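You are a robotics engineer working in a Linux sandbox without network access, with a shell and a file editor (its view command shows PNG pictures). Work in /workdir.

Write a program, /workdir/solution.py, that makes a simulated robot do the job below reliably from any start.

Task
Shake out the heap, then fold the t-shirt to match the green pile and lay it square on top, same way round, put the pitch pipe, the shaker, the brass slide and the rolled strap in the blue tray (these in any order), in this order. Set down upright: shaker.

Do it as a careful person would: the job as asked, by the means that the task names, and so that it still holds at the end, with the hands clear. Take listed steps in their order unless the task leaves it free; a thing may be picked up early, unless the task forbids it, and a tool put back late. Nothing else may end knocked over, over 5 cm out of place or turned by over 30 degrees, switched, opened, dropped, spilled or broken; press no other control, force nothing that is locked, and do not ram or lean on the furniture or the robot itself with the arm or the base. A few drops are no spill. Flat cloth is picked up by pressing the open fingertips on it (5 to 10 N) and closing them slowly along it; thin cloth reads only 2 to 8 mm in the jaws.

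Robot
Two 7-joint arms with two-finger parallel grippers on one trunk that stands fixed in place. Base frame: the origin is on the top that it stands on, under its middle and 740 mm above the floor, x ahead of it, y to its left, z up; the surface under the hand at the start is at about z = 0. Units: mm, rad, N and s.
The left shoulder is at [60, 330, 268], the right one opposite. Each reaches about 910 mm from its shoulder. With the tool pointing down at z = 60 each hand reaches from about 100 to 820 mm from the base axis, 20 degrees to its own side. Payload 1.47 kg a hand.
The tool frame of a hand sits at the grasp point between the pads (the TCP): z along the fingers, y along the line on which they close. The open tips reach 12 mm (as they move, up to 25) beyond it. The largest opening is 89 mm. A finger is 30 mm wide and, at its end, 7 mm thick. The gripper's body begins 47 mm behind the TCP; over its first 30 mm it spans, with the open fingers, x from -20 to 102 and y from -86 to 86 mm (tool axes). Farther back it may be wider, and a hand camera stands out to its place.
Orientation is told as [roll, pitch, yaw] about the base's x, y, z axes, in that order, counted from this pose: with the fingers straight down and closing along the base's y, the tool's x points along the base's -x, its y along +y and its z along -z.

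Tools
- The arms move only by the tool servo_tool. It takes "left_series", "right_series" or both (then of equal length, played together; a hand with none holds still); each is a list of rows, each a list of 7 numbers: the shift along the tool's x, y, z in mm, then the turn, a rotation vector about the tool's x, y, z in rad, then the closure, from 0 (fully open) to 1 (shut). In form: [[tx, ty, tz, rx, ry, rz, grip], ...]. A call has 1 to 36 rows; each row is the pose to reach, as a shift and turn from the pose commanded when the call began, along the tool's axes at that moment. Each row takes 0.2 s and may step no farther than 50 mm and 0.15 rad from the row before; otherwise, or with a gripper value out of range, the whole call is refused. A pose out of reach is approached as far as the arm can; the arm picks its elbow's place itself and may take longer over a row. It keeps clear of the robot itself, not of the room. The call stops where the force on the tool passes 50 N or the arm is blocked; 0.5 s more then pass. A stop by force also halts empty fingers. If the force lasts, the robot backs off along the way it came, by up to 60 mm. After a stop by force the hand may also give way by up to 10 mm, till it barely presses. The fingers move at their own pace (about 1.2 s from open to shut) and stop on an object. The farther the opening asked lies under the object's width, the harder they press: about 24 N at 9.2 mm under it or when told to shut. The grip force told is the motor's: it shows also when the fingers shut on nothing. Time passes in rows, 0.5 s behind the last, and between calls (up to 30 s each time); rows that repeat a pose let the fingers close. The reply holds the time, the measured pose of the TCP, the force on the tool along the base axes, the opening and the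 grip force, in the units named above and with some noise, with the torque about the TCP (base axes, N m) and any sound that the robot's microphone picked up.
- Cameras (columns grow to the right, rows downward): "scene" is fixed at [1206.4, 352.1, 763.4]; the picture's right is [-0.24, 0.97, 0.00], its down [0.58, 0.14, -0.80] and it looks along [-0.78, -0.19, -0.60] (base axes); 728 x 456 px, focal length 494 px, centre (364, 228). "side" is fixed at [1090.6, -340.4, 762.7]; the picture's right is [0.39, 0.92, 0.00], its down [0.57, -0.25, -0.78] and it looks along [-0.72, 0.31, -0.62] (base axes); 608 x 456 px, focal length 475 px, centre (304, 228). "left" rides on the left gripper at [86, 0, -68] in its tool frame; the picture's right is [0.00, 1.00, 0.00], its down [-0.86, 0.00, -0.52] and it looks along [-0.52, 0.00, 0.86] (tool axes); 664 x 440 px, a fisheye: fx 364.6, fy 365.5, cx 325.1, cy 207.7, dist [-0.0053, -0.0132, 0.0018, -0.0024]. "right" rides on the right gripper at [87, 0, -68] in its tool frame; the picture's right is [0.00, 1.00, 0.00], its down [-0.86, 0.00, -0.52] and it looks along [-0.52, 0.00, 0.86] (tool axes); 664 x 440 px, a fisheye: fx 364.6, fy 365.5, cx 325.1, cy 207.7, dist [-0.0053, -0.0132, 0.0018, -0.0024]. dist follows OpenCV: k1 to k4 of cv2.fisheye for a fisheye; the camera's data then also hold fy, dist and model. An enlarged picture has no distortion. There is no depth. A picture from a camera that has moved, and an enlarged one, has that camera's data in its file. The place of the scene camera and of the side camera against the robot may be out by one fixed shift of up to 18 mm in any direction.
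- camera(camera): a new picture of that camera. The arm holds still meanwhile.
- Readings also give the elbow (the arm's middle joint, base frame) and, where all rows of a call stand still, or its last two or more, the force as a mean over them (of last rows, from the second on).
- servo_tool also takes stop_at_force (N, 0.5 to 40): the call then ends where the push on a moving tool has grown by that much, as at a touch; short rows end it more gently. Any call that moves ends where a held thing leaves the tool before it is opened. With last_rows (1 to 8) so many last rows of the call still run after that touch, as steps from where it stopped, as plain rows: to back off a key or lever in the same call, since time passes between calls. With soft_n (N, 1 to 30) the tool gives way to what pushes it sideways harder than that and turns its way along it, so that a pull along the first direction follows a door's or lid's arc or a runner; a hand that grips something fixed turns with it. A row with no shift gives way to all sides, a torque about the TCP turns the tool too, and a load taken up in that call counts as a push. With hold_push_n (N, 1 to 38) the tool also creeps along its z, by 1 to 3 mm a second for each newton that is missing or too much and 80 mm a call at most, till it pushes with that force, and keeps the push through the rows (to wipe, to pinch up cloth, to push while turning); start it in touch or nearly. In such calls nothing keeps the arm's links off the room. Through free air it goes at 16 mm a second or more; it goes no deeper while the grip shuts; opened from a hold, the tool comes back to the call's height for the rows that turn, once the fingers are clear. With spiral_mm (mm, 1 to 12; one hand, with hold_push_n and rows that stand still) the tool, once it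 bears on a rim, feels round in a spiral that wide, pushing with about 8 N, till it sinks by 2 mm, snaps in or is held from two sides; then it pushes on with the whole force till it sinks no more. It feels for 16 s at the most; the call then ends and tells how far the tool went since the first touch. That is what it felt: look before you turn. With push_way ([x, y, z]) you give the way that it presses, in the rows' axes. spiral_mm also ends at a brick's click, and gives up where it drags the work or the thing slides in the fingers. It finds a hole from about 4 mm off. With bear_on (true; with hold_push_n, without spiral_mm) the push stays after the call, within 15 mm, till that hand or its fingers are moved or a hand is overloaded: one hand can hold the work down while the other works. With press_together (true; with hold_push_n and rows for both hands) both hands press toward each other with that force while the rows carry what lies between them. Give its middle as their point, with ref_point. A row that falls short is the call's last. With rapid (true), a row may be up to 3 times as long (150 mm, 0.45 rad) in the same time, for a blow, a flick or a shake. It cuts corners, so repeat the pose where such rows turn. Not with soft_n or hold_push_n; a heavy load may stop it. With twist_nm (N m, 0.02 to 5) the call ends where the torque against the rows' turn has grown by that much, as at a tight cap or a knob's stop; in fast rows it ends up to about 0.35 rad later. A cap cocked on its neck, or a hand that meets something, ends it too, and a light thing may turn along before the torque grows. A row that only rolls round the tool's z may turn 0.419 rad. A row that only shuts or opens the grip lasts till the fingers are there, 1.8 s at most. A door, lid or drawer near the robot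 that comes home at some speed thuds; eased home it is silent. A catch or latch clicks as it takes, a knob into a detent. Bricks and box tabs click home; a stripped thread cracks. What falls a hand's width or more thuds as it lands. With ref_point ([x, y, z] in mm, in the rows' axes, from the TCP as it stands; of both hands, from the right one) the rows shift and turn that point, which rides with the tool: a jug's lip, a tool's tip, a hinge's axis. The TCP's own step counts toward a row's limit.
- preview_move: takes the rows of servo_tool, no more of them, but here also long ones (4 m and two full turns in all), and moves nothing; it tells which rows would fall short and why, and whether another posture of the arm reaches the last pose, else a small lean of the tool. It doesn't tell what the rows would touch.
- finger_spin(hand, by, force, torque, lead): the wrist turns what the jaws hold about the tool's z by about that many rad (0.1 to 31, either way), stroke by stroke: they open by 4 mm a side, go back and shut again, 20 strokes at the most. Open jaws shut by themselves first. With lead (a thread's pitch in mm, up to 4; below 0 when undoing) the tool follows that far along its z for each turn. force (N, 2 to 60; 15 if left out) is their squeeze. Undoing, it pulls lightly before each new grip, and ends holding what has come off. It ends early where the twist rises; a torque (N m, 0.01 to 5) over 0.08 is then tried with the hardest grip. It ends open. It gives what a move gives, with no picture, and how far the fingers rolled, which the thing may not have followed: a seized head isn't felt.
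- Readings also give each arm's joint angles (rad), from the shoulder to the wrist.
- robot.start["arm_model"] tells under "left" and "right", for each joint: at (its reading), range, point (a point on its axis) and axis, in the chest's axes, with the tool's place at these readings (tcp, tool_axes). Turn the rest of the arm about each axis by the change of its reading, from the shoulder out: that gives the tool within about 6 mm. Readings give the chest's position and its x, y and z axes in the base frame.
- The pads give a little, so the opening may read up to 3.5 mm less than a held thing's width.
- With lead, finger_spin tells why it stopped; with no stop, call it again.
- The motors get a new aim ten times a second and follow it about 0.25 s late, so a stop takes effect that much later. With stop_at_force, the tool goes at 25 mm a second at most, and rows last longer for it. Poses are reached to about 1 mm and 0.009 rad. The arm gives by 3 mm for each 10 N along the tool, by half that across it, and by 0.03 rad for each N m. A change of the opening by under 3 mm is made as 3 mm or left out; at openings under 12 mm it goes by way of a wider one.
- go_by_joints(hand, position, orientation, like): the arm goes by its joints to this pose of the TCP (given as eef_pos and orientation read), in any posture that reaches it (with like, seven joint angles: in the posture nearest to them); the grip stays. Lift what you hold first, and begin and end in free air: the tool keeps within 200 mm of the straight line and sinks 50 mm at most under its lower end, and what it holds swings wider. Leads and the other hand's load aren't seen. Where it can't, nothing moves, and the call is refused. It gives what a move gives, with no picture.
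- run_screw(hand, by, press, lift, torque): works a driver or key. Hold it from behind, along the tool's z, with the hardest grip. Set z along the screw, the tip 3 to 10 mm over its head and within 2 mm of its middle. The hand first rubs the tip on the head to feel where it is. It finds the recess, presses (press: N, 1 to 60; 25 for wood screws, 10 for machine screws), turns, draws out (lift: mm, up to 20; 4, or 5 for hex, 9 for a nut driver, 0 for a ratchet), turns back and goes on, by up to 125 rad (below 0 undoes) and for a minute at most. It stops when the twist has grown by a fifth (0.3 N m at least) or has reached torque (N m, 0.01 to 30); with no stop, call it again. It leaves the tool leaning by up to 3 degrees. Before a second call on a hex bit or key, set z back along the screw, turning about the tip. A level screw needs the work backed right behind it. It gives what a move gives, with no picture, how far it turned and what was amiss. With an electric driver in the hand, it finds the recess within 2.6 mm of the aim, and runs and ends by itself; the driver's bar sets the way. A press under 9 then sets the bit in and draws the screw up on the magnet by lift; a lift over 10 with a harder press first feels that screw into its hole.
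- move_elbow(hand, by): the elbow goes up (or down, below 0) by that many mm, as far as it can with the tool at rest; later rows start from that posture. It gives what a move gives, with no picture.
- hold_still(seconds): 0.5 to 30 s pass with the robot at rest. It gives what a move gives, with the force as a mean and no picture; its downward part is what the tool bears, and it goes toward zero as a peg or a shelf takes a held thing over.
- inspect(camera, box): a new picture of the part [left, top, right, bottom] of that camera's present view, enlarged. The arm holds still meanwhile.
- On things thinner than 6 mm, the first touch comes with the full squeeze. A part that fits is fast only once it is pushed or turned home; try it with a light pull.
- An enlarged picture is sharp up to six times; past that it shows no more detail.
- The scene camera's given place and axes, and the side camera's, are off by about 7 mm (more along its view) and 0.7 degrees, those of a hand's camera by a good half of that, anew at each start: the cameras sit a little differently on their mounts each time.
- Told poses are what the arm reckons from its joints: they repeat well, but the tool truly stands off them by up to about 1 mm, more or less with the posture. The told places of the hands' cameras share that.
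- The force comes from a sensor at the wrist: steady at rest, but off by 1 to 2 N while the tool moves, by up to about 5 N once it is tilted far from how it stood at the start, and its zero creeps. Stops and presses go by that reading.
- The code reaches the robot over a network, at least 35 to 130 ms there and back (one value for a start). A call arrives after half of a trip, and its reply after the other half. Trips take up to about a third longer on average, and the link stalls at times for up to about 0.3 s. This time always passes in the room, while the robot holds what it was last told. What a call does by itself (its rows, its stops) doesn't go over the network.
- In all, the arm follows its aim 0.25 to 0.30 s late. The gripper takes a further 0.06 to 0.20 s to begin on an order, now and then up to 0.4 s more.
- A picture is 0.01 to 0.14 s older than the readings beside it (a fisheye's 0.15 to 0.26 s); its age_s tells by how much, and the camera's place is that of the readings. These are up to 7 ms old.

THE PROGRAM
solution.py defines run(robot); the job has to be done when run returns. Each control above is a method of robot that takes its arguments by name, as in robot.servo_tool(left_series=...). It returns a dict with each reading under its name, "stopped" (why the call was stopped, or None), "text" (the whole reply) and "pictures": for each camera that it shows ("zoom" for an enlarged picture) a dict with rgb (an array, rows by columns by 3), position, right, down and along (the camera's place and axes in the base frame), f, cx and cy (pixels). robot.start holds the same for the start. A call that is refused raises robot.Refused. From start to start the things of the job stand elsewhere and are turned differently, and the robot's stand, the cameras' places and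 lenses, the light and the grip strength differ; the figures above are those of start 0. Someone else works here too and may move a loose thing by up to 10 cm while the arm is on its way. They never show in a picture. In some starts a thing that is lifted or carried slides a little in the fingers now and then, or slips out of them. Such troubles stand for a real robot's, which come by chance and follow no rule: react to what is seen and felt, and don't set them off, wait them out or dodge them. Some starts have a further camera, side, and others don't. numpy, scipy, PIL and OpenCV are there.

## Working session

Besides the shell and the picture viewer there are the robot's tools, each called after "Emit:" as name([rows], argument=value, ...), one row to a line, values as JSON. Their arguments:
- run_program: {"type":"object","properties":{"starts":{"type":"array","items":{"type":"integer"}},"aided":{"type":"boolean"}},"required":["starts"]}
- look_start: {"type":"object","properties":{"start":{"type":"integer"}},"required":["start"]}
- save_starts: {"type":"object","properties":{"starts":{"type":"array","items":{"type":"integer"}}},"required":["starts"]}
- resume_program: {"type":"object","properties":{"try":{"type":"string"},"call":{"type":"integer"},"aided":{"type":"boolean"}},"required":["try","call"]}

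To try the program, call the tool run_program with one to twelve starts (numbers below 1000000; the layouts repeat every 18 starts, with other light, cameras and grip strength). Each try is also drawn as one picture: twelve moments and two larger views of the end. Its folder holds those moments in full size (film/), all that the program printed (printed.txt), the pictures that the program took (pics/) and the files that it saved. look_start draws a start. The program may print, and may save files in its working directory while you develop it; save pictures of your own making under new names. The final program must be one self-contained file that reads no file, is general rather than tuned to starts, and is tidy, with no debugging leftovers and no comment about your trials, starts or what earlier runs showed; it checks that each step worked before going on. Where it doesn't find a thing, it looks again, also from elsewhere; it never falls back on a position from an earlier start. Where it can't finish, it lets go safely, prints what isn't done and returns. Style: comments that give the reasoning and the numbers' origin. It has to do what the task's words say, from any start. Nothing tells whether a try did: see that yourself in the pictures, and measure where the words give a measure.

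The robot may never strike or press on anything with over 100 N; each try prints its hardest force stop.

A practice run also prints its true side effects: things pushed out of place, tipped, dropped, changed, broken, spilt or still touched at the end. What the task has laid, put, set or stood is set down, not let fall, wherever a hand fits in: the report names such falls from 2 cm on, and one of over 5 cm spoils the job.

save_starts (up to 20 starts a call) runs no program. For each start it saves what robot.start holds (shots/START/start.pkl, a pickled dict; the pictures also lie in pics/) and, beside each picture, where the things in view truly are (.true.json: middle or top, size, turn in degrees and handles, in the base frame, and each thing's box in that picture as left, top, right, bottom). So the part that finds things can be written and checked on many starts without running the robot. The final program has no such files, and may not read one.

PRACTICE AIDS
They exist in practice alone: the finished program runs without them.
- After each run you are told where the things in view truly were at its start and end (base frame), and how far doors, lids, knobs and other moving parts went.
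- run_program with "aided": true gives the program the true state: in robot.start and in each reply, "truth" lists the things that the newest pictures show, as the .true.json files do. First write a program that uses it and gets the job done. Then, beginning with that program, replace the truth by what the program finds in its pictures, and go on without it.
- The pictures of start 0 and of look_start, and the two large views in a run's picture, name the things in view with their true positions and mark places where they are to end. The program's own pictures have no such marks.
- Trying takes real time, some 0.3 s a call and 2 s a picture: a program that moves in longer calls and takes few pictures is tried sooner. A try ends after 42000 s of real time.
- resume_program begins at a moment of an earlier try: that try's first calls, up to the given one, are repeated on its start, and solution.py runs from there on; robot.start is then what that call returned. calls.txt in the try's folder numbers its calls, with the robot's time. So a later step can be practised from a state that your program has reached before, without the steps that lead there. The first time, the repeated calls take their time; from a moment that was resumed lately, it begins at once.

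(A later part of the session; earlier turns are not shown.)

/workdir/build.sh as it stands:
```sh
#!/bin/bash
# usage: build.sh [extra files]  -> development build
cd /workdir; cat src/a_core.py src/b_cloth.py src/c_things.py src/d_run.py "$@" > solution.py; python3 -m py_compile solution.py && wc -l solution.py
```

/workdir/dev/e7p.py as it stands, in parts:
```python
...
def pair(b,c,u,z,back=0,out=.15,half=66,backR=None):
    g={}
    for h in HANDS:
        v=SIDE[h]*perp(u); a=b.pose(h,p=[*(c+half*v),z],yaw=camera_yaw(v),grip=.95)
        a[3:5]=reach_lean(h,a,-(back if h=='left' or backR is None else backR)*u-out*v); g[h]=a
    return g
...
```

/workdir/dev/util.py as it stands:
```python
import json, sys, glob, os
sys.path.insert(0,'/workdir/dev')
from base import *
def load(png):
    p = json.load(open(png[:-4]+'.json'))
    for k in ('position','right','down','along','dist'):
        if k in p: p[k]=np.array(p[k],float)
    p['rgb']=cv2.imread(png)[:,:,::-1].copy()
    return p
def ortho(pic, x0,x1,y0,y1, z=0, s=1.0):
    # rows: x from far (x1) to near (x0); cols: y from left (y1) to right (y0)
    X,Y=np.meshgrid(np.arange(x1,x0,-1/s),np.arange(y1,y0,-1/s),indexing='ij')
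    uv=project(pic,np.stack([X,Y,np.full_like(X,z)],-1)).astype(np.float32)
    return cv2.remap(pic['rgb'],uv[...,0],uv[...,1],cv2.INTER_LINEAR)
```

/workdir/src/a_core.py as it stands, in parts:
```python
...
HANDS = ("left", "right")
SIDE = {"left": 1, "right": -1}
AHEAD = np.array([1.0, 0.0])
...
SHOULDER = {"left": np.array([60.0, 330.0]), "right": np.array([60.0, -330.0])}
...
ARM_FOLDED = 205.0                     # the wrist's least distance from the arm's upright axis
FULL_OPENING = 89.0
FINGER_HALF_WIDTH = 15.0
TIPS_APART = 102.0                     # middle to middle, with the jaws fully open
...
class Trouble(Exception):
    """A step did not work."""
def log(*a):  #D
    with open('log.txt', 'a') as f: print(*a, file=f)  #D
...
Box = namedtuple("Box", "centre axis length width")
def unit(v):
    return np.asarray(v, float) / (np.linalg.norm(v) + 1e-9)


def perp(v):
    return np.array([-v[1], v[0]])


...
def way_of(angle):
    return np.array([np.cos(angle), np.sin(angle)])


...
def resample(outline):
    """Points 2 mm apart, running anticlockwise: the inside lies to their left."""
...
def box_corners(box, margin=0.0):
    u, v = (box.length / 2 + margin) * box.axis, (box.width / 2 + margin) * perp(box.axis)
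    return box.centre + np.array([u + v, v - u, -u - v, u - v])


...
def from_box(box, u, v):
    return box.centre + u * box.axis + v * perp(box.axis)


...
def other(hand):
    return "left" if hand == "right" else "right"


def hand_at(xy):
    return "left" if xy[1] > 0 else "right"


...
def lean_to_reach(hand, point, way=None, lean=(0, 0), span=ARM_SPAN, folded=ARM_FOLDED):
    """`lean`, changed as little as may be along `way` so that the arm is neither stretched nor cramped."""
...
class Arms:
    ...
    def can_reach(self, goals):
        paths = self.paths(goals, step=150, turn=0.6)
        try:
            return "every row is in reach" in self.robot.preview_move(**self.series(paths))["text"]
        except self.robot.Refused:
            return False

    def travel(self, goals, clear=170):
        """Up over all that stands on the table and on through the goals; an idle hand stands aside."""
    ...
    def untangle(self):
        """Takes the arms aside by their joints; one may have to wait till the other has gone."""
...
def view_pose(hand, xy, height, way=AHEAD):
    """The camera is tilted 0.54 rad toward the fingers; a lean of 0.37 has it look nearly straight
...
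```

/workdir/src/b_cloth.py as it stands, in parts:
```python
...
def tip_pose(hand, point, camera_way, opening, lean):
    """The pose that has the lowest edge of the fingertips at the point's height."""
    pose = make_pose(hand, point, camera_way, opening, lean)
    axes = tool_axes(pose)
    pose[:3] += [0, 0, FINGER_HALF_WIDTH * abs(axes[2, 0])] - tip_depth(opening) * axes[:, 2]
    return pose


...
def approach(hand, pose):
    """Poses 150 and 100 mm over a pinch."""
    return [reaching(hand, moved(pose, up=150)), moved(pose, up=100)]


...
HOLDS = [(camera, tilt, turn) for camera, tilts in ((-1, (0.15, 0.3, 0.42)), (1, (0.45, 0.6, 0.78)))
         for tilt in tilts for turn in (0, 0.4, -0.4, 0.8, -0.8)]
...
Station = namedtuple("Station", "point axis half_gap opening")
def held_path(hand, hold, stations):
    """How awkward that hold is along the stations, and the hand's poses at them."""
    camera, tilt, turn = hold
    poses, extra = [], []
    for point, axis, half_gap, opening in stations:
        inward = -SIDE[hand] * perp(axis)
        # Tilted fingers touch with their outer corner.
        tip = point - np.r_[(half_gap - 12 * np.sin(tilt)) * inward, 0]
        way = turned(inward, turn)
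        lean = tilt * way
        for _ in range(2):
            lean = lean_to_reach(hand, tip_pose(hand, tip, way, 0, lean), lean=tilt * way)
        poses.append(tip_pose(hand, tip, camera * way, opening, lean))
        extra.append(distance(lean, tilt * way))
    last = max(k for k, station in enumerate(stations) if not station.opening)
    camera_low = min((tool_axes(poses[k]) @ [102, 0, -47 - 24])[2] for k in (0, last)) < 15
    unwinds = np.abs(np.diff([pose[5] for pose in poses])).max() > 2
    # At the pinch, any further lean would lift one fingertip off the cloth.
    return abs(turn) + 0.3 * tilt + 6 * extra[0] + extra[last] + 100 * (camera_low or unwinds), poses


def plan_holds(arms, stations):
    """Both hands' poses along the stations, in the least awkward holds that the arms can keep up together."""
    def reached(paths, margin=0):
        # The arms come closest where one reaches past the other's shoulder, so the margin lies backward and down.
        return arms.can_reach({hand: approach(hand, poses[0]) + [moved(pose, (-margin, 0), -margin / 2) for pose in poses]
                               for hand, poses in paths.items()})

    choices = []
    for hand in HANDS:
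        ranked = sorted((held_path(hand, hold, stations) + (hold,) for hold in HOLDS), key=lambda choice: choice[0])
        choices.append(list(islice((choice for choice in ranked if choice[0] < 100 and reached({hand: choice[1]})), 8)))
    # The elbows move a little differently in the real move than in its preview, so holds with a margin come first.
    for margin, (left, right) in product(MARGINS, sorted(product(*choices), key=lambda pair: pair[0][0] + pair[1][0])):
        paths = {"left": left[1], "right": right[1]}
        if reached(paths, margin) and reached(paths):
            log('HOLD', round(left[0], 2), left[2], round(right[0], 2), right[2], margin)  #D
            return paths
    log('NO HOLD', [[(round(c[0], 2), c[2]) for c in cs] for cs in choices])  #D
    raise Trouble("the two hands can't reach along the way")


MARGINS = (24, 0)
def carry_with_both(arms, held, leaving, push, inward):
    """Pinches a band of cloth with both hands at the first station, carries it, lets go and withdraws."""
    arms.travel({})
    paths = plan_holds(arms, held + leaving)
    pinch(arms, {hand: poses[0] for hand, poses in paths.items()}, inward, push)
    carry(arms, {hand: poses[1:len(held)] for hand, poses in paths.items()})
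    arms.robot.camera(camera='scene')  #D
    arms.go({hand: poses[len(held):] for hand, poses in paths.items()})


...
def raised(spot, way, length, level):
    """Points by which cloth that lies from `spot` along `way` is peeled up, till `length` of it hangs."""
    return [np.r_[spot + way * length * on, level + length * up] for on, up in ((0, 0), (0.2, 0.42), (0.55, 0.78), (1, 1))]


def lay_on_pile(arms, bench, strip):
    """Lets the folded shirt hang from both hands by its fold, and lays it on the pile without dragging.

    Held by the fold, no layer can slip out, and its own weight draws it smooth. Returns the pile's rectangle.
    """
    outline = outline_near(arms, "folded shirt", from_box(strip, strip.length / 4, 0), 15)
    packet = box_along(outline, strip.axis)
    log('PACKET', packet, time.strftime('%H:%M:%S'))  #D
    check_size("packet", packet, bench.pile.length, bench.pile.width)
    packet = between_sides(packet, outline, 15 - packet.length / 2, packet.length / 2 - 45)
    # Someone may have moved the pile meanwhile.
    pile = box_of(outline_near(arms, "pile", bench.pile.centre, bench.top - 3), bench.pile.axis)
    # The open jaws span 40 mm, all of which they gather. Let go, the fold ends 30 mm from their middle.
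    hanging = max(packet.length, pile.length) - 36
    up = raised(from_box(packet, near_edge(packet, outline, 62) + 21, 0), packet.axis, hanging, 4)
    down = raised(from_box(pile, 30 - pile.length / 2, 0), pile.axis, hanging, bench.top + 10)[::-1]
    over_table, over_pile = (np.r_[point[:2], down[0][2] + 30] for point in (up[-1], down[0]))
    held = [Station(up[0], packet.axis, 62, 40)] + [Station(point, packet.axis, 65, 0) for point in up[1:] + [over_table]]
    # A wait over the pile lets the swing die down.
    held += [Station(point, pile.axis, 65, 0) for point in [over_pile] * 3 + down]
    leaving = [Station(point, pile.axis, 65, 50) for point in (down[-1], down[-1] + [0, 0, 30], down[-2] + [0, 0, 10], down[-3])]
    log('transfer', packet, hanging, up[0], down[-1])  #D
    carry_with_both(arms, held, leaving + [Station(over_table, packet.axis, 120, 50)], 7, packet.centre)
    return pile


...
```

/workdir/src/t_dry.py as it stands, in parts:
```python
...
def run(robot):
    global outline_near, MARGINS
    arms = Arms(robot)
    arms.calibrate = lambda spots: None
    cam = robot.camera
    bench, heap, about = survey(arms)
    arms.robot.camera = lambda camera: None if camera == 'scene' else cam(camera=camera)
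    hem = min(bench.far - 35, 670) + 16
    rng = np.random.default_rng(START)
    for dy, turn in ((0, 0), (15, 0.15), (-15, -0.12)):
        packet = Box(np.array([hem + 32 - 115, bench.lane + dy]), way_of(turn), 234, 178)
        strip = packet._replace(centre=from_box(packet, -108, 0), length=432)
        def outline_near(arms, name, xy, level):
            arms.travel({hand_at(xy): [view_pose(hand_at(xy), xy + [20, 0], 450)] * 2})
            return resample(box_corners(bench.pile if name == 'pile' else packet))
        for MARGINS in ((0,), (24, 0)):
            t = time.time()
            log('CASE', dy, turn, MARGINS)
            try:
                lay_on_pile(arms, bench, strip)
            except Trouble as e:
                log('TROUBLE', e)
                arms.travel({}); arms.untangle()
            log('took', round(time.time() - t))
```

```bash
cd /workdir && for r in 018_start16 017_start196 016_start160 015_start16; do echo "== $r"; grep -E "^BENCH|^transfer|HOLD|^LAID" runs/$r/log.txt | head -5 | cut -c1-260; done; grep -A7 "^transfer" runs/017_start196/log.txt | cut -c1-330; python3 - <<'EOF'
import pickle
s=pickle.load(open('/workdir/shots/16/start.pkl','rb'))
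import pprint; pprint.pprint(s['arm_model']['left'], width=200, compact=True)
EOF
```

```text
== 018_start16
BENCH Box(centre=array([ 242.34, -571.98]), axis=array([ 0.94, -0.34]), length=214.5099404495586, width=177.45815538144302) 48.8 -187.34754954319106 622.0
transfer Box(centre=array([ 520.  , -187.35]), axis=array([1., 0.]), length=234.0, width=177.99999999999994) 198.0 [ 424.   -187.35    4.  ] [ 169.59 -546.     58.8 ]
NO HOLD [[], [(0.04, (-1, 0.15, 0)), (0.09, (-1, 0.3, 0)), (0.13, (-1, 0.42, 0)), (0.14, (1, 0.45, 0)), (0.18, (1, 0.6, 0)), (0.23, (1, 0.78, 0)), (0.44, (-1, 0.15, 0.4)), (0.44, (-1, 0.15, -0.4))]]
transfer Box(centre=array([ 520.  , -187.35]), axis=array([1., 0.]), length=234.0, width=177.99999999999994) 198.0 [ 424.   -187.35    4.  ] [ 169.59 -546.     58.8 ]
NO HOLD [[], [(0.04, (-1, 0.15, 0)), (0.09, (-1, 0.3, 0)), (0.13, (-1, 0.42, 0)), (0.14, (1, 0.45, 0)), (0.18, (1, 0.6, 0)), (0.23, (1, 0.78, 0)), (0.44, (-1, 0.15, 0.4)), (0.44, (-1, 0.15, -0.4))]]
== 017_start196
BENCH Box(centre=array([ 240.03, -572.14]), axis=array([ 0.94, -0.34]), length=218.3681715155892, width=181.04722847214498) 48.0 -185.12762089332188 626.0
HOLD 0.04 (-1, 0.15, 0) 0.53 (-1, 0.42, 0.4)
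transfer Box(centre=array([ 516.47, -195.77]), axis=array([1.  , 0.05]), length=197.9485027361871, width=171.11364911912534) 182.5951796063124 [ 443.93 -199.39    4.  ] [ 166.57 -544.93   58.  ]
HOLD 0.23 (1, 0.78, 0) 0.04 (-1, 0.15, 0)
LAID Box(centre=array([ 236.48, -576.72]), axis=array([ 0.95, -0.32]), length=234.31286759458442, width=189.46914060680928) [-119.68 -101.28] [114.75  88.47] Box(centre=array([ 241.42, -571.1 ]), axis=array([ 0.94, -0.33]), length=218.5951796063124, width=180.
== 016_start160
BENCH Box(centre=array([ 242.3 , -570.67]), axis=array([ 0.94, -0.33]), length=211.67316064145115, width=174.95530796656323) 48.7 -187.88620485878346 620.0
HOLD 0.04 (-1, 0.15, 0) 0.54 (1, 0.45, 0.4)
transfer Box(centre=array([ 506.17, -196.32]), axis=array([1.  , 0.04]), length=196.3316772368733, width=190.10092467024043) 175.88794643565723 [ 439.78 -198.72    4.  ] [ 170.45 -547.64   58.7 ]
HOLD 0.23 (1, 0.78, 0) 0.04 (-1, 0.15, 0)
LAID Box(centre=array([ 255.28, -578.27]), axis=array([ 0.93, -0.37]), length=229.3559014864938, width=217.63680862911372) [ -99.94 -112.8 ] [131.04 105.18] Box(centre=array([ 242.27, -572.31]), axis=array([ 0.95, -0.32]), length=211.88794643565723, width=174.
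== 015_start16
BENCH Box(centre=array([ 241.74, -571.22]), axis=array([ 0.94, -0.33]), length=214.30238580528606, width=177.7718135437774) 48.2 -186.61149620813887 622.0
HOLD 0.04 (-1, 0.15, 0) 0.58 (1, 0.6, 0.4)
transfer Box(centre=array([ 515.  , -186.61]), axis=array([1., 0.]), length=220, width=188) 184 [ 426.   -186.61    4.  ] [ 169.03 -545.41   58.2 ]
HOLD 0.24 (1, 0.6, 0) 0.09 (-1, 0.3, 0)
transfer Box(centre=array([ 516.47, -195.77]), axis=array([1.  , 0.05]), length=197.9485027361871, width=171.11364911912534) 182.5951796063124 [ 443.93 -199.39    4.  ] [ 166.57 -544.93   58.  ]
  t=168.0 dt=1.6 wall=5 n=3 {'rapid': True} l:[330.9, 581.9, 380.2] e=2 F[0.4, -0.1, -0.3] w=88.7 E[23, 293, 560] r:[333.2, -579.8, 380.8] e=3 F[-0.2, -0.2, -0.4] w=88.7 E[-19, -352, 554]
HOLD 0.23 (1, 0.78, 0) 0.04 (-1, 0.15, 0)
  t=172.3 dt=4.3 wall=10 n=9 {'rapid': True} l:[436.7, -127.6, 130.6] e=4 F[0.4, 0.1, -0.1] w=39.4 E[209, 277, 520] r:[447.3, -263.2, 130.3] e=0 F[-0.2, -0.2, 0.0] w=40.5 E[80, -323, 565]
  t=173.7 dt=1.4 wall=46 n=4  l:[438.2, -128.2, 34.3] e=3 F[0.5, 0.7, 6.3] w=40.1 E[287, 278, 453] r:[448.4, -263.9, 32.5] e=3 F[-0.9, -0.7, 3.7] w=40.5 E[155, -324, 550]
  t=175.7 dt=2.0 wall=165 n=1  l:[439.2, -128.5, 35.3] e=4 F[1.6, -1.1, 6.1] w=8.2 E[287, 278, 453] r:[449.6, -263.5, 33.2] e=4 F[-0.3, 0.3, 6.6] w=8.2 E[155, -324, 550]
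  t=184.7 dt=9.0 wall=576 n=35  l:[187.3, -473.3, 87.6] e=4 F[1.1, -1.4, 2.1] w=7.5 E[201, 78, 337] r:[146.6, -609.5, 86.7] e=3 F[1.8, 2.6, 4.1] w=7.5 E[0, -320, 559]
  t=190.0 dt=5.3 wall=138 n=20  l:[617.9, -62.2, 296.9] e=2 F[0.7, -0.5, 0.2] w=50.0 E[299, 388, 434] r:[633.4, -310.7, 296.6] e=2 F[-0.3, -0.4, 0.0] w=50.0 E[209, -340, 525]
{'at': [1.06011, -0.39514, -0.38031, 2.00783, -0.14382, 1.50552, -2.42531],
 'axis': [[0.0, 0.0, -1.0], [0.8724, 0.4887, 0.0], [0.1881, -0.3358, -0.9229], [0.6427, 0.7527, -0.1429], [-0.7525, 0.6552, 0.0668], [0.6567, 0.7542, 0.0001], [0.0011, -0.0011, 1.0]],
 'point': [[60.0, 330.0, 0.0], [60.0, 330.0, 0.0], [4.9, 428.4, 270.5], [43.9, 398.7, 289.2], [312.8, 179.3, 342.9], [312.8, 179.3, 342.9], [370.0, 129.5, 245.8]],
 'range': [[-3.05433, 3.05433], [-2.02458, 2.05949], [-3.05433, 3.05433], [-0.05236, 3.15905], [-3.05433, 3.05433], [-1.65806, 3.10669], [-3.05433, 3.05433]],
 'slides': [False, False, False, False, False, False, False],
 'tcp': [369.8, 129.6, 96.0],
 'tool_axes': [[-1.0, 0.0001, 0.0011], [0.0001, 1.0, 0.0011], [-0.0011, 0.0011, -1.0]]}
```

```bash
cd /workdir && ls dev shots; python3 - <<'EOF'
import json,glob
for n in range(18):
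    T={}
    for f in glob.glob(f'/workdir/shots/{n}/pics/*.true.json'):
        for t in json.load(open(f))['things']: T.setdefault(t['name'],t)
    p=T.get('folded green t-shirt'); print(n, p and (p['centre'],p['yaw']+90), T['green t-shirt']['centre'], T['lesson box']['top'])
EOF
```

```text
dev:
base.py
e1.py
e2.py
e3.py
e4.py
e5p.py
e6.py
e7p.py
fake.py
fake2.py
final.py
grid.py
mont.py
pinches.py
see.py
sol_batch2.py
stages.py
sum.sh
t1.py
tr.py
util.py

shots:
0
1
10
11
12
13
14
15
16
17
2
3
4
5
6
7
8
9
0 ([318.0, -247.0, 39.0], 19.0) [620.0, -365.0, 34.0] [454.0, 429.0, 4.0]
1 None [577.0, -372.0, 34.0] [398.0, 416.0, 4.0]
2 None [562.0, -426.0, 34.0] [400.0, 269.0, 4.0]
3 ([363.0, -249.0, 39.0], 5.0) [639.0, -255.0, 34.0] [446.0, 490.0, 4.0]
4 ([335.0, -202.0, 39.0], -20.0) [633.0, -293.0, 34.0] [439.0, 499.0, 4.0]
5 None [636.0, -382.0, 34.0] [452.0, 422.0, 4.0]
6 ([315.0, -309.0, 39.0], 12.0) [625.0, -397.0, 34.0] [455.0, 425.0, 4.0]
7 ([275.0, -93.0, 39.0], -4.0) [568.0, -67.0, 34.0] [395.0, 679.0, 4.0]
8 ([373.0, -261.0, 39.0], 1.0) [630.0, -328.0, 34.0] [444.0, 458.0, 4.0]
9 ([315.0, -446.0, 39.0], -20.0) [640.0, -381.0, 34.0] [455.0, 287.0, 4.0]
10 ([330.0, -397.0, 39.0], 6.0) [617.0, -477.0, 34.0] [445.0, 314.0, 4.0]
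11 None [634.0, -483.0, 34.0] [450.0, 324.0, 4.0]
12 None [631.0, -441.0, 34.0] [448.0, 352.0, 4.0]
13 None [640.0, -394.0, 34.0] [443.0, 391.0, 4.0]
14 None [630.0, -383.0, 34.0] [447.0, 392.0, 4.0]
15 ([305.0, -212.0, 39.0], -2.0) [584.0, -168.0, 34.0] [397.0, 525.0, 4.0]
16 None [524.0, -496.0, 34.0] [347.0, 190.0, 4.0]
17 ([345.0, -246.0, 39.0], 9.0) [642.0, -196.0, 34.0] [448.0, 488.0, 4.0]
```

```bash
cd /workdir && python3 - <<'EOF'
def sub(path, old, new):
    s = open(path).read()
    assert s.count(old) == 1, (path, old, s.count(old))
    open(path, 'w').write(s.replace(old, new))
B='src/b_cloth.py'; A='src/a_core.py'
s=open(B).read()
a=s.index('def plan_holds'); b=s.index('def carry_with_both')
new='''def plan_holds(arms, stations):
    """Both hands' poses along the stations, in the least awkward holds that the arms can keep up together."""
    def reached(paths):
        return arms.can_reach({hand: approach(hand, poses[0]) + poses for hand, poses in paths.items()})

    choices = []
    for hand in HANDS:
        ranked = sorted((held_path(hand, hold, stations) + (hold,) for hold in HOLDS), key=lambda choice: choice[0])
        choices.append(list(islice((choice for choice in ranked if choice[0] < 100 and reached({hand: choice[1]})), 8)))
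    for left, right in sorted(product(*choices), key=lambda pair: pair[0][0] + pair[1][0]):
        paths = {"left": left[1], "right": right[1]}
        if reached(paths):
            log('HOLD', round(left[0], 2), left[2], round(right[0], 2), right[2])  #D
            return paths
    log('NO HOLD', [[(round(c[0], 2), c[2]) for c in cs] for cs in choices])  #D
    raise Trouble("the two hands can't reach along the way")


'''
open(B,'w').write(s[:a]+new+s[b:])
sub(B, '''        for _ in range(2):
            lean = lean_to_reach(hand, tip_pose(hand, tip, way, 0, lean), lean=tilt * way)
''', '''        for _ in range(2):
            at = tip_pose(hand, tip, way, 0, lean)
            lean = lean_to_reach(hand, at, lean=tilt * way)
            # Reaching across, the wrist has to keep off the other arm's upright as well.
            lean = lean_to_reach(hand, at, lean=lean_to_reach(other(hand), at, AHEAD, lean, np.inf, ARM_FOLDED - 10))
''')
sub(B, '''def lay_on_pile(arms''', '''def drawn_in(point, axis, half_gap):
    """The point between the hands, moved as little as may be for both to reach their side of it."""
    for hand in HANDS:
        arm = point[:2] + SIDE[hand] * half_gap * perp(axis) - SHOULDER[hand]
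        point = point - np.r_[max(np.linalg.norm(arm) - TIP_REACH, 0) * unit(arm), 0]
    return point


def lay_on_pile(arms''')
sub(B, "held += [Station(point, pile.axis, 65, 0) for point in [over_pile] * 3 + down]",
       "held += [Station(point, pile.axis, 65, 0) for point in [over_pile] * 3 + down]")
sub(B, '''    down = raised(from_box(pile, 30 - pile.length / 2, 0), pile.axis, hanging, bench.top + 10)[::-1]
''', '''    down = raised(from_box(pile, 30 - pile.length / 2, 0), pile.axis, hanging, bench.top + 10)[::-1]
    down[0] = drawn_in(down[0], pile.axis, 65)
''')
sub(A, '''FULL_OPENING = 89.0
''', '''TIP_REACH = 922.0                      # shoulder to fingertips, with the arm stretched out level
FULL_OPENING = 89.0
''')
s=open('src/t_dry.py').read()
a=s.index('    for dy, turn in')
s=s[:a]+'''    for dy, turn, length, off in ((0, 0, 200, (0, 0)), (0, 0, 238, (0, 0)), (15, 0.15, 236, (-6, -6)), (-15, -0.12, 220, (-8, 4)), (10, 0.05, 215, (4, -6))):
        packet = Box(np.array([hem + 32 - length / 2, bench.lane + dy]), way_of(turn), length, 178)
        strip = packet._replace(centre=from_box(packet, -108, 0), length=432)
        def outline_near(arms, name, xy, level):
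            arms.travel({hand_at(xy): [view_pose(hand_at(xy), xy + [20, 0], 450)] * 2})
            return resample(box_corners(bench.pile._replace(length=218) if name == 'pile' else packet) + np.multiply(off, name == 'pile'))
        t = time.time()
        log('CASE', dy, turn, length)
        try:
            lay_on_pile(arms, bench, strip)
        except Trouble as e:
            log('TROUBLE', e)
            arms.travel({}); arms.untangle()
        log('took', round(time.time() - t))
'''
open('src/t_dry.py','w').write(s.replace(', MARGINS',''))
EOF
./build.sh && timeout 500 python3 dev/fake2.py 0 2 12 16 && ./build.sh src/t_dry.py && cat > dev/dry.sh <<'EOF'
#!/bin/bash
r=$1; shift
for s in "$@"; do echo -n "== $s"; grep -E "^CASE|HOLD|^DRY|TROUBLE|UNTANGLE|out of reach" runs/${r}_start$s/log.txt | sed -E 's/^  t=.*(left|right) hand out of reach.*\((row.*)/   OUT \1 \2/' | cut -c1-110 | tr '\n' ' ' | sed 's/CASE/\n/g; s/HOLD//g; s/DRY END//g; s/  */ /g'; echo; done
EOF
chmod +x dev/dry.sh
```

```text
1428 solution.py
Done.
0 ok calls 88 sim 162 cpu 1.7
Done.
2 ok calls 88 sim 161 cpu 1.6
Done.
12 ok calls 107 sim 210 cpu 1.7
Done.
16 ok calls 88 sim 162 cpu 1.7
1465 solution.py
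```

Emit:
run_program(starts=[2,16,12,10,1,6], aided=true)

```text
start 2: the program ran to its end; ended at 139 s after 132 calls; force stops 0; side effects: none; picture: runs/019_start2/film.png
truly, at the start (base frame, mm): green t-shirt middle [562.0, -426.0, 34.0], its own corners (two of the hem, then the upper outer ends) [[493.0, -426.0, 2.0], [549.0, -427.0, 1.0], [590.0, -520.0, 1.0], [504.0, -344.0, 5.0]], the middle of its top edge [654.0, -432.0, 2.0], 21% lying open; pitch pipe middle [190.0, 268.0, 9.0], turned -87.0 degrees; lesson box top [400.0, 269.0, 4.0], turned -88.0 degrees; shaker middle [174.0, 188.0, 26.0], turned -91.0 degrees; brass slide middle [271.0, 268.0, 25.0], turned -67.0 degrees; rolled strap middle [254.0, 175.0, 20.0], turned -98.0 degrees; blue tray middle [400.0, 269.0, 18.0], turned -88.0 degrees; napkin middle [582.0, 262.0, 18.0], its own corners [[606.0, 371.0, 1.0], [562.0, 289.0, 2.0], [546.0, 130.0, 1.0], [634.0, 239.0, 1.0]], 26% lying open
truly, at the end (base frame, mm): green t-shirt middle [562.0, -426.0, 34.0], its own corners (two of the hem, then the upper outer ends) [[493.0, -426.0, 2.0], [549.0, -427.0, 1.0], [590.0, -520.0, 1.0], [504.0, -344.0, 5.0]], the middle of its top edge [654.0, -432.0, 2.0], 21% lying open; pitch pipe middle [190.0, 268.0, 9.0], turned -87.0 degrees; lesson box top [400.0, 269.0, 4.0], turned -88.0 degrees; shaker middle [174.0, 188.0, 26.0], turned -91.0 degrees; brass slide middle [271.0, 268.0, 25.0], turned -67.0 degrees; rolled strap middle [254.0, 175.0, 20.0], turned -98.0 degrees; napkin middle [582.0, 262.0, 18.0], its own corners [[606.0, 371.0, 1.0], [562.0, 289.0, 2.0], [546.0, 130.0, 1.0], [634.0, 239.0, 1.0]], 26% lying open

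start 16: the program ran to its end; ended at 149 s after 142 calls; force stops 0; side effects: none; picture: runs/019_start16/film.png
truly, at the start (base frame, mm): green t-shirt middle [524.0, -496.0, 34.0], its own corners (two of the hem, then the upper outer ends) [[455.0, -494.0, 2.0], [511.0, -496.0, 1.0], [550.0, -591.0, 1.0], [467.0, -413.0, 5.0]], the middle of its top edge [616.0, -504.0, 2.0], 21% lying open; pitch pipe middle [135.0, 216.0, 9.0], turned -98.0 degrees; lesson box top [347.0, 190.0, 4.0], turned -94.0 degrees; shaker middle [149.0, 149.0, 26.0], turned -82.0 degrees; brass slide middle [220.0, 204.0, 25.0], turned -91.0 degrees; rolled strap middle [218.0, 113.0, 20.0], turned -82.0 degrees; blue tray middle [347.0, 190.0, 18.0], turned -94.0 degrees; napkin middle [532.0, 212.0, 18.0], its own corners [[556.0, 321.0, 1.0], [512.0, 239.0, 2.0], [496.0, 80.0, 1.0], [584.0, 189.0, 1.0]], 26% lying open
truly, at the end (base frame, mm): green t-shirt middle [524.0, -496.0, 34.0], its own corners (two of the hem, then the upper outer ends) [[455.0, -494.0, 2.0], [511.0, -496.0, 1.0], [550.0, -591.0, 1.0], [467.0, -413.0, 5.0]], the middle of its top edge [616.0, -504.0, 2.0], 21% lying open; pitch pipe middle [135.0, 216.0, 9.0], turned -98.0 degrees; lesson box top [347.0, 190.0, 4.0], turned -94.0 degrees; shaker middle [149.0, 149.0, 26.0], turned -82.0 degrees; brass slide middle [220.0, 204.0, 25.0], turned -91.0 degrees; rolled strap middle [218.0, 113.0, 20.0], turned -82.0 degrees; napkin middle [532.0, 212.0, 18.0], its own corners [[556.0, 321.0, 1.0], [512.0, 239.0, 2.0], [496.0, 80.0, 1.0], [584.0, 189.0, 1.0]], 26% lying open

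start 12: the program ran to its end; ended at 146 s after 165 calls; force stops 0; side effects: none; picture: runs/019_start12/film.png
truly, at the start (base frame, mm): green t-shirt middle [631.0, -441.0, 34.0], its own corners (two of the hem, then the upper outer ends) [[561.0, -439.0, 2.0], [617.0, -441.0, 1.0], [655.0, -536.0, 1.0], [574.0, -357.0, 5.0]], the middle of its top edge [722.0, -450.0, 2.0], 21% lying open; pitch pipe middle [237.0, 366.0, 9.0], turned -86.0 degrees; lesson box top [448.0, 352.0, 4.0], turned -89.0 degrees; shaker middle [231.0, 289.0, 26.0], turned -111.0 degrees; brass slide middle [298.0, 380.0, 25.0], turned -57.0 degrees; rolled strap middle [306.0, 287.0, 20.0], turned -67.0 degrees; blue tray middle [448.0, 352.0, 18.0], turned -89.0 degrees; napkin middle [632.0, 362.0, 18.0], its own corners [[656.0, 471.0, 1.0], [612.0, 389.0, 2.0], [596.0, 230.0, 1.0], [684.0, 339.0, 1.0]], 26% lying open
truly, at the end (base frame, mm): green t-shirt middle [631.0, -441.0, 34.0], its own corners (two of the hem, then the upper outer ends) [[561.0, -439.0, 2.0], [617.0, -441.0, 1.0], [655.0, -536.0, 1.0], [574.0, -357.0, 5.0]], the middle of its top edge [722.0, -450.0, 2.0], 21% lying open; pitch pipe middle [237.0, 366.0, 9.0], turned -86.0 degrees; lesson box top [448.0, 352.0, 4.0], turned -89.0 degrees; shaker middle [231.0, 289.0, 26.0], turned -111.0 degrees; brass slide middle [298.0, 380.0, 25.0], turned -57.0 degrees; rolled strap middle [306.0, 287.0, 20.0], turned -67.0 degrees; napkin middle [632.0, 362.0, 18.0], its own corners [[656.0, 471.0, 1.0], [612.0, 389.0, 2.0], [596.0, 230.0, 1.0], [684.0, 339.0, 1.0]], 26% lying open; blue tray middle [448.0, 352.0, 18.0], turned -89.0 degrees

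start 10: the program ran to its end; ended at 145 s after 131 calls; force stops 0; side effects: none; picture: runs/019_start10/film.png
truly, at the start (base frame, mm): green t-shirt middle [617.0, -477.0, 34.0], its own corners (two of the hem, then the upper outer ends) [[548.0, -483.0, 2.0], [604.0, -479.0, 1.0], [653.0, -569.0, 1.0], [551.0, -401.0, 5.0]], the middle of its top edge [708.0, -475.0, 2.0], 21% lying open; pitch pipe middle [241.0, 303.0, 9.0], turned -80.0 degrees; lesson box top [445.0, 314.0, 4.0], turned -88.0 degrees; shaker middle [244.0, 231.0, 26.0], turned -81.0 degrees; brass slide middle [309.0, 314.0, 25.0], turned -85.0 degrees; rolled strap middle [319.0, 214.0, 20.0], turned -84.0 degrees; blue tray middle [445.0, 314.0, 18.0], turned -88.0 degrees; napkin middle [632.0, 312.0, 18.0], its own corners [[656.0, 421.0, 1.0], [612.0, 339.0, 2.0], [596.0, 180.0, 1.0], [684.0, 289.0, 1.0]], 26% lying open; folded green t-shirt middle [330.0, -397.0, 39.0], turned -84.0 degrees; folded green t-shirt middle [330.0, -390.0, 18.0], turned -87.0 degrees; shirt board middle [327.0, -394.0, 4.0], turned -85.0 degrees
truly, at the end (base frame, mm): green t-shirt middle [617.0, -477.0, 34.0], its own corners (two of the hem, then the upper outer ends) [[548.0, -483.0, 2.0], [604.0, -479.0, 1.0], [653.0, -569.0, 1.0], [551.0, -401.0, 5.0]], the middle of its top edge [708.0, -475.0, 2.0], 21% lying open; pitch pipe middle [241.0, 303.0, 9.0], turned -80.0 degrees; lesson box top [445.0, 314.0, 4.0], turned -88.0 degrees; shaker middle [244.0, 231.0, 26.0], turned -81.0 degrees; brass slide middle [309.0, 314.0, 25.0], turned -85.0 degrees; rolled strap middle [319.0, 214.0, 20.0], turned -84.0 degrees; napkin middle [632.0, 312.0, 18.0], its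 own corners [[656.0, 421.0, 1.0], [612.0, 339.0, 2.0], [596.0, 180.0, 1.0], [684.0, 289.0, 1.0]], 26% lying open; blue tray middle [445.0, 314.0, 18.0], turned -88.0 degrees

start 1: the program ran to its end; ended at 147 s after 131 calls; force stops 0; side effects: none; picture: runs/019_start1/film.png
truly, at the start (base frame, mm): green t-shirt middle [577.0, -372.0, 34.0], its own corners (two of the hem, then the upper outer ends) [[508.0, -367.0, 2.0], [563.0, -372.0, 1.0], [598.0, -468.0, 1.0], [524.0, -286.0, 5.0]], the middle of its top edge [667.0, -385.0, 2.0], 21% lying open; pitch pipe middle [184.0, 424.0, 9.0], turned -102.0 degrees; lesson box top [398.0, 416.0, 4.0], turned -87.0 degrees; shaker middle [175.0, 321.0, 26.0], turned -107.0 degrees; brass slide middle [259.0, 407.0, 25.0], turned -60.0 degrees; rolled strap middle [256.0, 332.0, 20.0], turned -99.0 degrees
truly, at the end (base frame, mm): green t-shirt middle [577.0, -372.0, 34.0], its own corners (two of the hem, then the upper outer ends) [[508.0, -367.0, 2.0], [563.0, -372.0, 1.0], [598.0, -468.0, 1.0], [524.0, -286.0, 5.0]], the middle of its top edge [667.0, -385.0, 2.0], 21% lying open; pitch pipe middle [184.0, 424.0, 9.0], turned -102.0 degrees; lesson box top [398.0, 416.0, 4.0], turned -87.0 degrees; shaker middle [175.0, 321.0, 26.0], turned -107.0 degrees; brass slide middle [259.0, 407.0, 25.0], turned -60.0 degrees; rolled strap middle [256.0, 332.0, 20.0], turned -99.0 degrees; napkin middle [582.0, 412.0, 18.0], its own corners [[606.0, 521.0, 1.0], [562.0, 439.0, 2.0], [546.0, 280.0, 1.0], [634.0, 389.0, 1.0]], 26% lying open

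start 6: the program ran to its end; ended at 147 s after 163 calls; force stops 0; side effects: none; picture: runs/019_start6/film.png
truly, at the start (base frame, mm): green t-shirt middle [625.0, -397.0, 34.0], its own corners (two of the hem, then the upper outer ends) [[556.0, -387.0, 2.0], [612.0, -396.0, 1.0], [640.0, -494.0, 1.0], [577.0, -308.0, 5.0]], the middle of its top edge [715.0, -415.0, 2.0], 21% lying open; pitch pipe middle [227.0, 416.0, 9.0], turned -84.0 degrees; lesson box top [455.0, 425.0, 4.0], turned -92.0 degrees; shaker middle [223.0, 335.0, 26.0], turned -95.0 degrees; brass slide middle [316.0, 393.0, 25.0], turned -101.0 degrees; rolled strap middle [313.0, 331.0, 20.0], turned -83.0 degrees; blue tray middle [455.0, 425.0, 18.0], turned -92.0 degrees; napkin middle [632.0, 412.0, 18.0], its own corners [[656.0, 521.0, 1.0], [612.0, 439.0, 2.0], [596.0, 280.0, 1.0], [684.0, 389.0, 1.0]], 26% lying open; folded green t-shirt middle [315.0, -309.0, 39.0], turned -78.0 degrees; folded green t-shirt middle [315.0, -300.0, 18.0], turned -80.0 degrees
truly, at the end (base frame, mm): green t-shirt middle [625.0, -397.0, 34.0], its own corners (two of the hem, then the upper outer ends) [[556.0, -387.0, 2.0], [612.0, -396.0, 1.0], [640.0, -494.0, 1.0], [577.0, -308.0, 5.0]], the middle of its top edge [715.0, -415.0, 2.0], 21% lying open; pitch pipe middle [227.0, 416.0, 9.0], turned -84.0 degrees; lesson box top [455.0, 425.0, 4.0], turned -92.0 degrees; shaker middle [223.0, 335.0, 26.0], turned -95.0 degrees; brass slide middle [316.0, 393.0, 25.0], turned -101.0 degrees; rolled strap middle [313.0, 331.0, 20.0], turned -83.0 degrees; napkin middle [632.0, 412.0, 18.0], its own corners [[656.0, 521.0, 1.0], [612.0, 439.0, 2.0], [596.0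, 280.0, 1.0], [684.0, 389.0, 1.0]], 26% lying open; blue tray middle [455.0, 425.0, 18.0], turned -92.0 degrees
```

```bash
cd /workdir && dev/dry.sh 019 2 16 12 10 1 6
```

```text
== 2
 0 0 200 0.27 (-1, 0.3, 0) 0.04 (-1, 0.15, 0) [3, 1] [148 67 375] 
 0 0 238 0.27 (-1, 0.3, 0) 0.04 (-1, 0.15, 0) [4, 1] [169 72 370] 
 15 0.15 236 0.29 (-1, 0.3, 0) 0.04 (-1, 0.15, 0) [3, 2] [186 78 363] 
 -15 -0.12 220 0.28 (-1, 0.15, 0) 0.04 (-1, 0.15, 0) [5, 1] [185 78 365] 
 10 0.05 215 0.25 (-1, 0.3, 0) 0.04 (-1, 0.15, 0) [3, 2] [184 78 367] 
== 16
 0 0 200 0.25 (1, 0.78, 0) 0.04 (-1, 0.15, 0) [2, 2] [108 49 357] 
 0 0 238 0.25 (1, 0.78, 0) 0.04 (-1, 0.15, 0) [3, 1] [101 48 356] 
 15 0.15 236 0.27 (1, 0.78, 0) 0.04 (-1, 0.15, 0) [3, 1] [ 94 44 344] 
 -15 -0.12 220 0.29 (1, 0.78, 0) 0.04 (-1, 0.15, 0) [2, 2] [ 72 44 349] 
 10 0.05 215 0.31 (1, 0.6, 0) 0.04 (-1, 0.15, 0) [2, 2] [ 80 38 328] 
== 12
 0 0 200 0.34 (1, 0.45, 0) 0.04 (-1, 0.15, 0) [3, 2] [112 102 451] 
 0 0 238 0.52 (-1, 0.15, -0.4) 0.04 (-1, 0.15, 0) [2, 2] [163 86 403] 
 15 0.15 236 0.38 (1, 0.45, 0) 0.09 (-1, 0.3, 0) [3, 1] [126 101 448] 
 -15 -0.12 220 0.41 (1, 0.78, 0) 0.04 (-1, 0.15, 0) [2, 1] [109 111 463] 
 10 0.05 215 0.5 (-1, 0.15, -0.4) 0.04 (-1, 0.15, 0) [3, 1] [ 70 53 377] 
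== 10
 0 0 200 0.1 (-1, 0.15, 0) 0.04 (-1, 0.15, 0) [5, 2] [144 95 430] 
 0 0 238 0.1 (-1, 0.15, 0) 0.04 (-1, 0.15, 0) [4, 2] [169 102 426] 
 15 0.15 236 0.15 (-1, 0.15, 0) 0.04 (-1, 0.15, 0) [3, 1] [166 95 419] 
 -15 -0.12 220 0.15 (-1, 0.15, 0) 0.04 (-1, 0.15, 0) [5, 1] [162 102 429] 
 10 0.05 215 0.1 (-1, 0.15, 0) 0.04 (-1, 0.15, 0) [4, 2] [171 98 418] 
== 1
 0 0 200 0.04 (-1, 0.15, 0) 0.14 (1, 0.45, 0) [3, 1] [180 168 487] 
 0 0 238 0.04 (-1, 0.15, 0) 0.14 (1, 0.45, 0) [3, 0] [179 167 488] 
 15 0.15 236 0.06 (-1, 0.15, 0) 0.14 (1, 0.45, 0) [3, 1] [177 163 484] 
 -15 -0.12 220 0.04 (-1, 0.15, 0) 0.17 (1, 0.45, 0) [3, 1] [168 169 494] 
 10 0.05 215 0.04 (-1, 0.15, 0) 0.13 (-1, 0.42, 0) [3, 1] [184 165 481] 
== 6
 0 0 200 0.08 (-1, 0.15, 0) 0.04 (-1, 0.15, 0) [2, 1] [120 141 490] 
 0 0 238 0.09 (-1, 0.3, 0) 0.04 (-1, 0.15, 0) [1, 1] [ 94 151 503] 
 15 0.15 236 0.13 (-1, 0.42, 0) 0.04 (-1, 0.15, 0) [1, 1] [ 76 151 504] 
 -15 -0.12 220 0.13 (-1, 0.42, 0) 0.04 (-1, 0.15, 0) [1, 1] [ 50 150 506] 
 10 0.05 215 0.09 (-1, 0.3, 0) 0.04 (-1, 0.15, 0) [1, 2] [ 56 134 492] 
```

```bash
cd /workdir && ./build.sh && timeout 500 python3 dev/fake2.py $(seq 0 17) | grep -c Done
```

```text
1428 solution.py
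18
```

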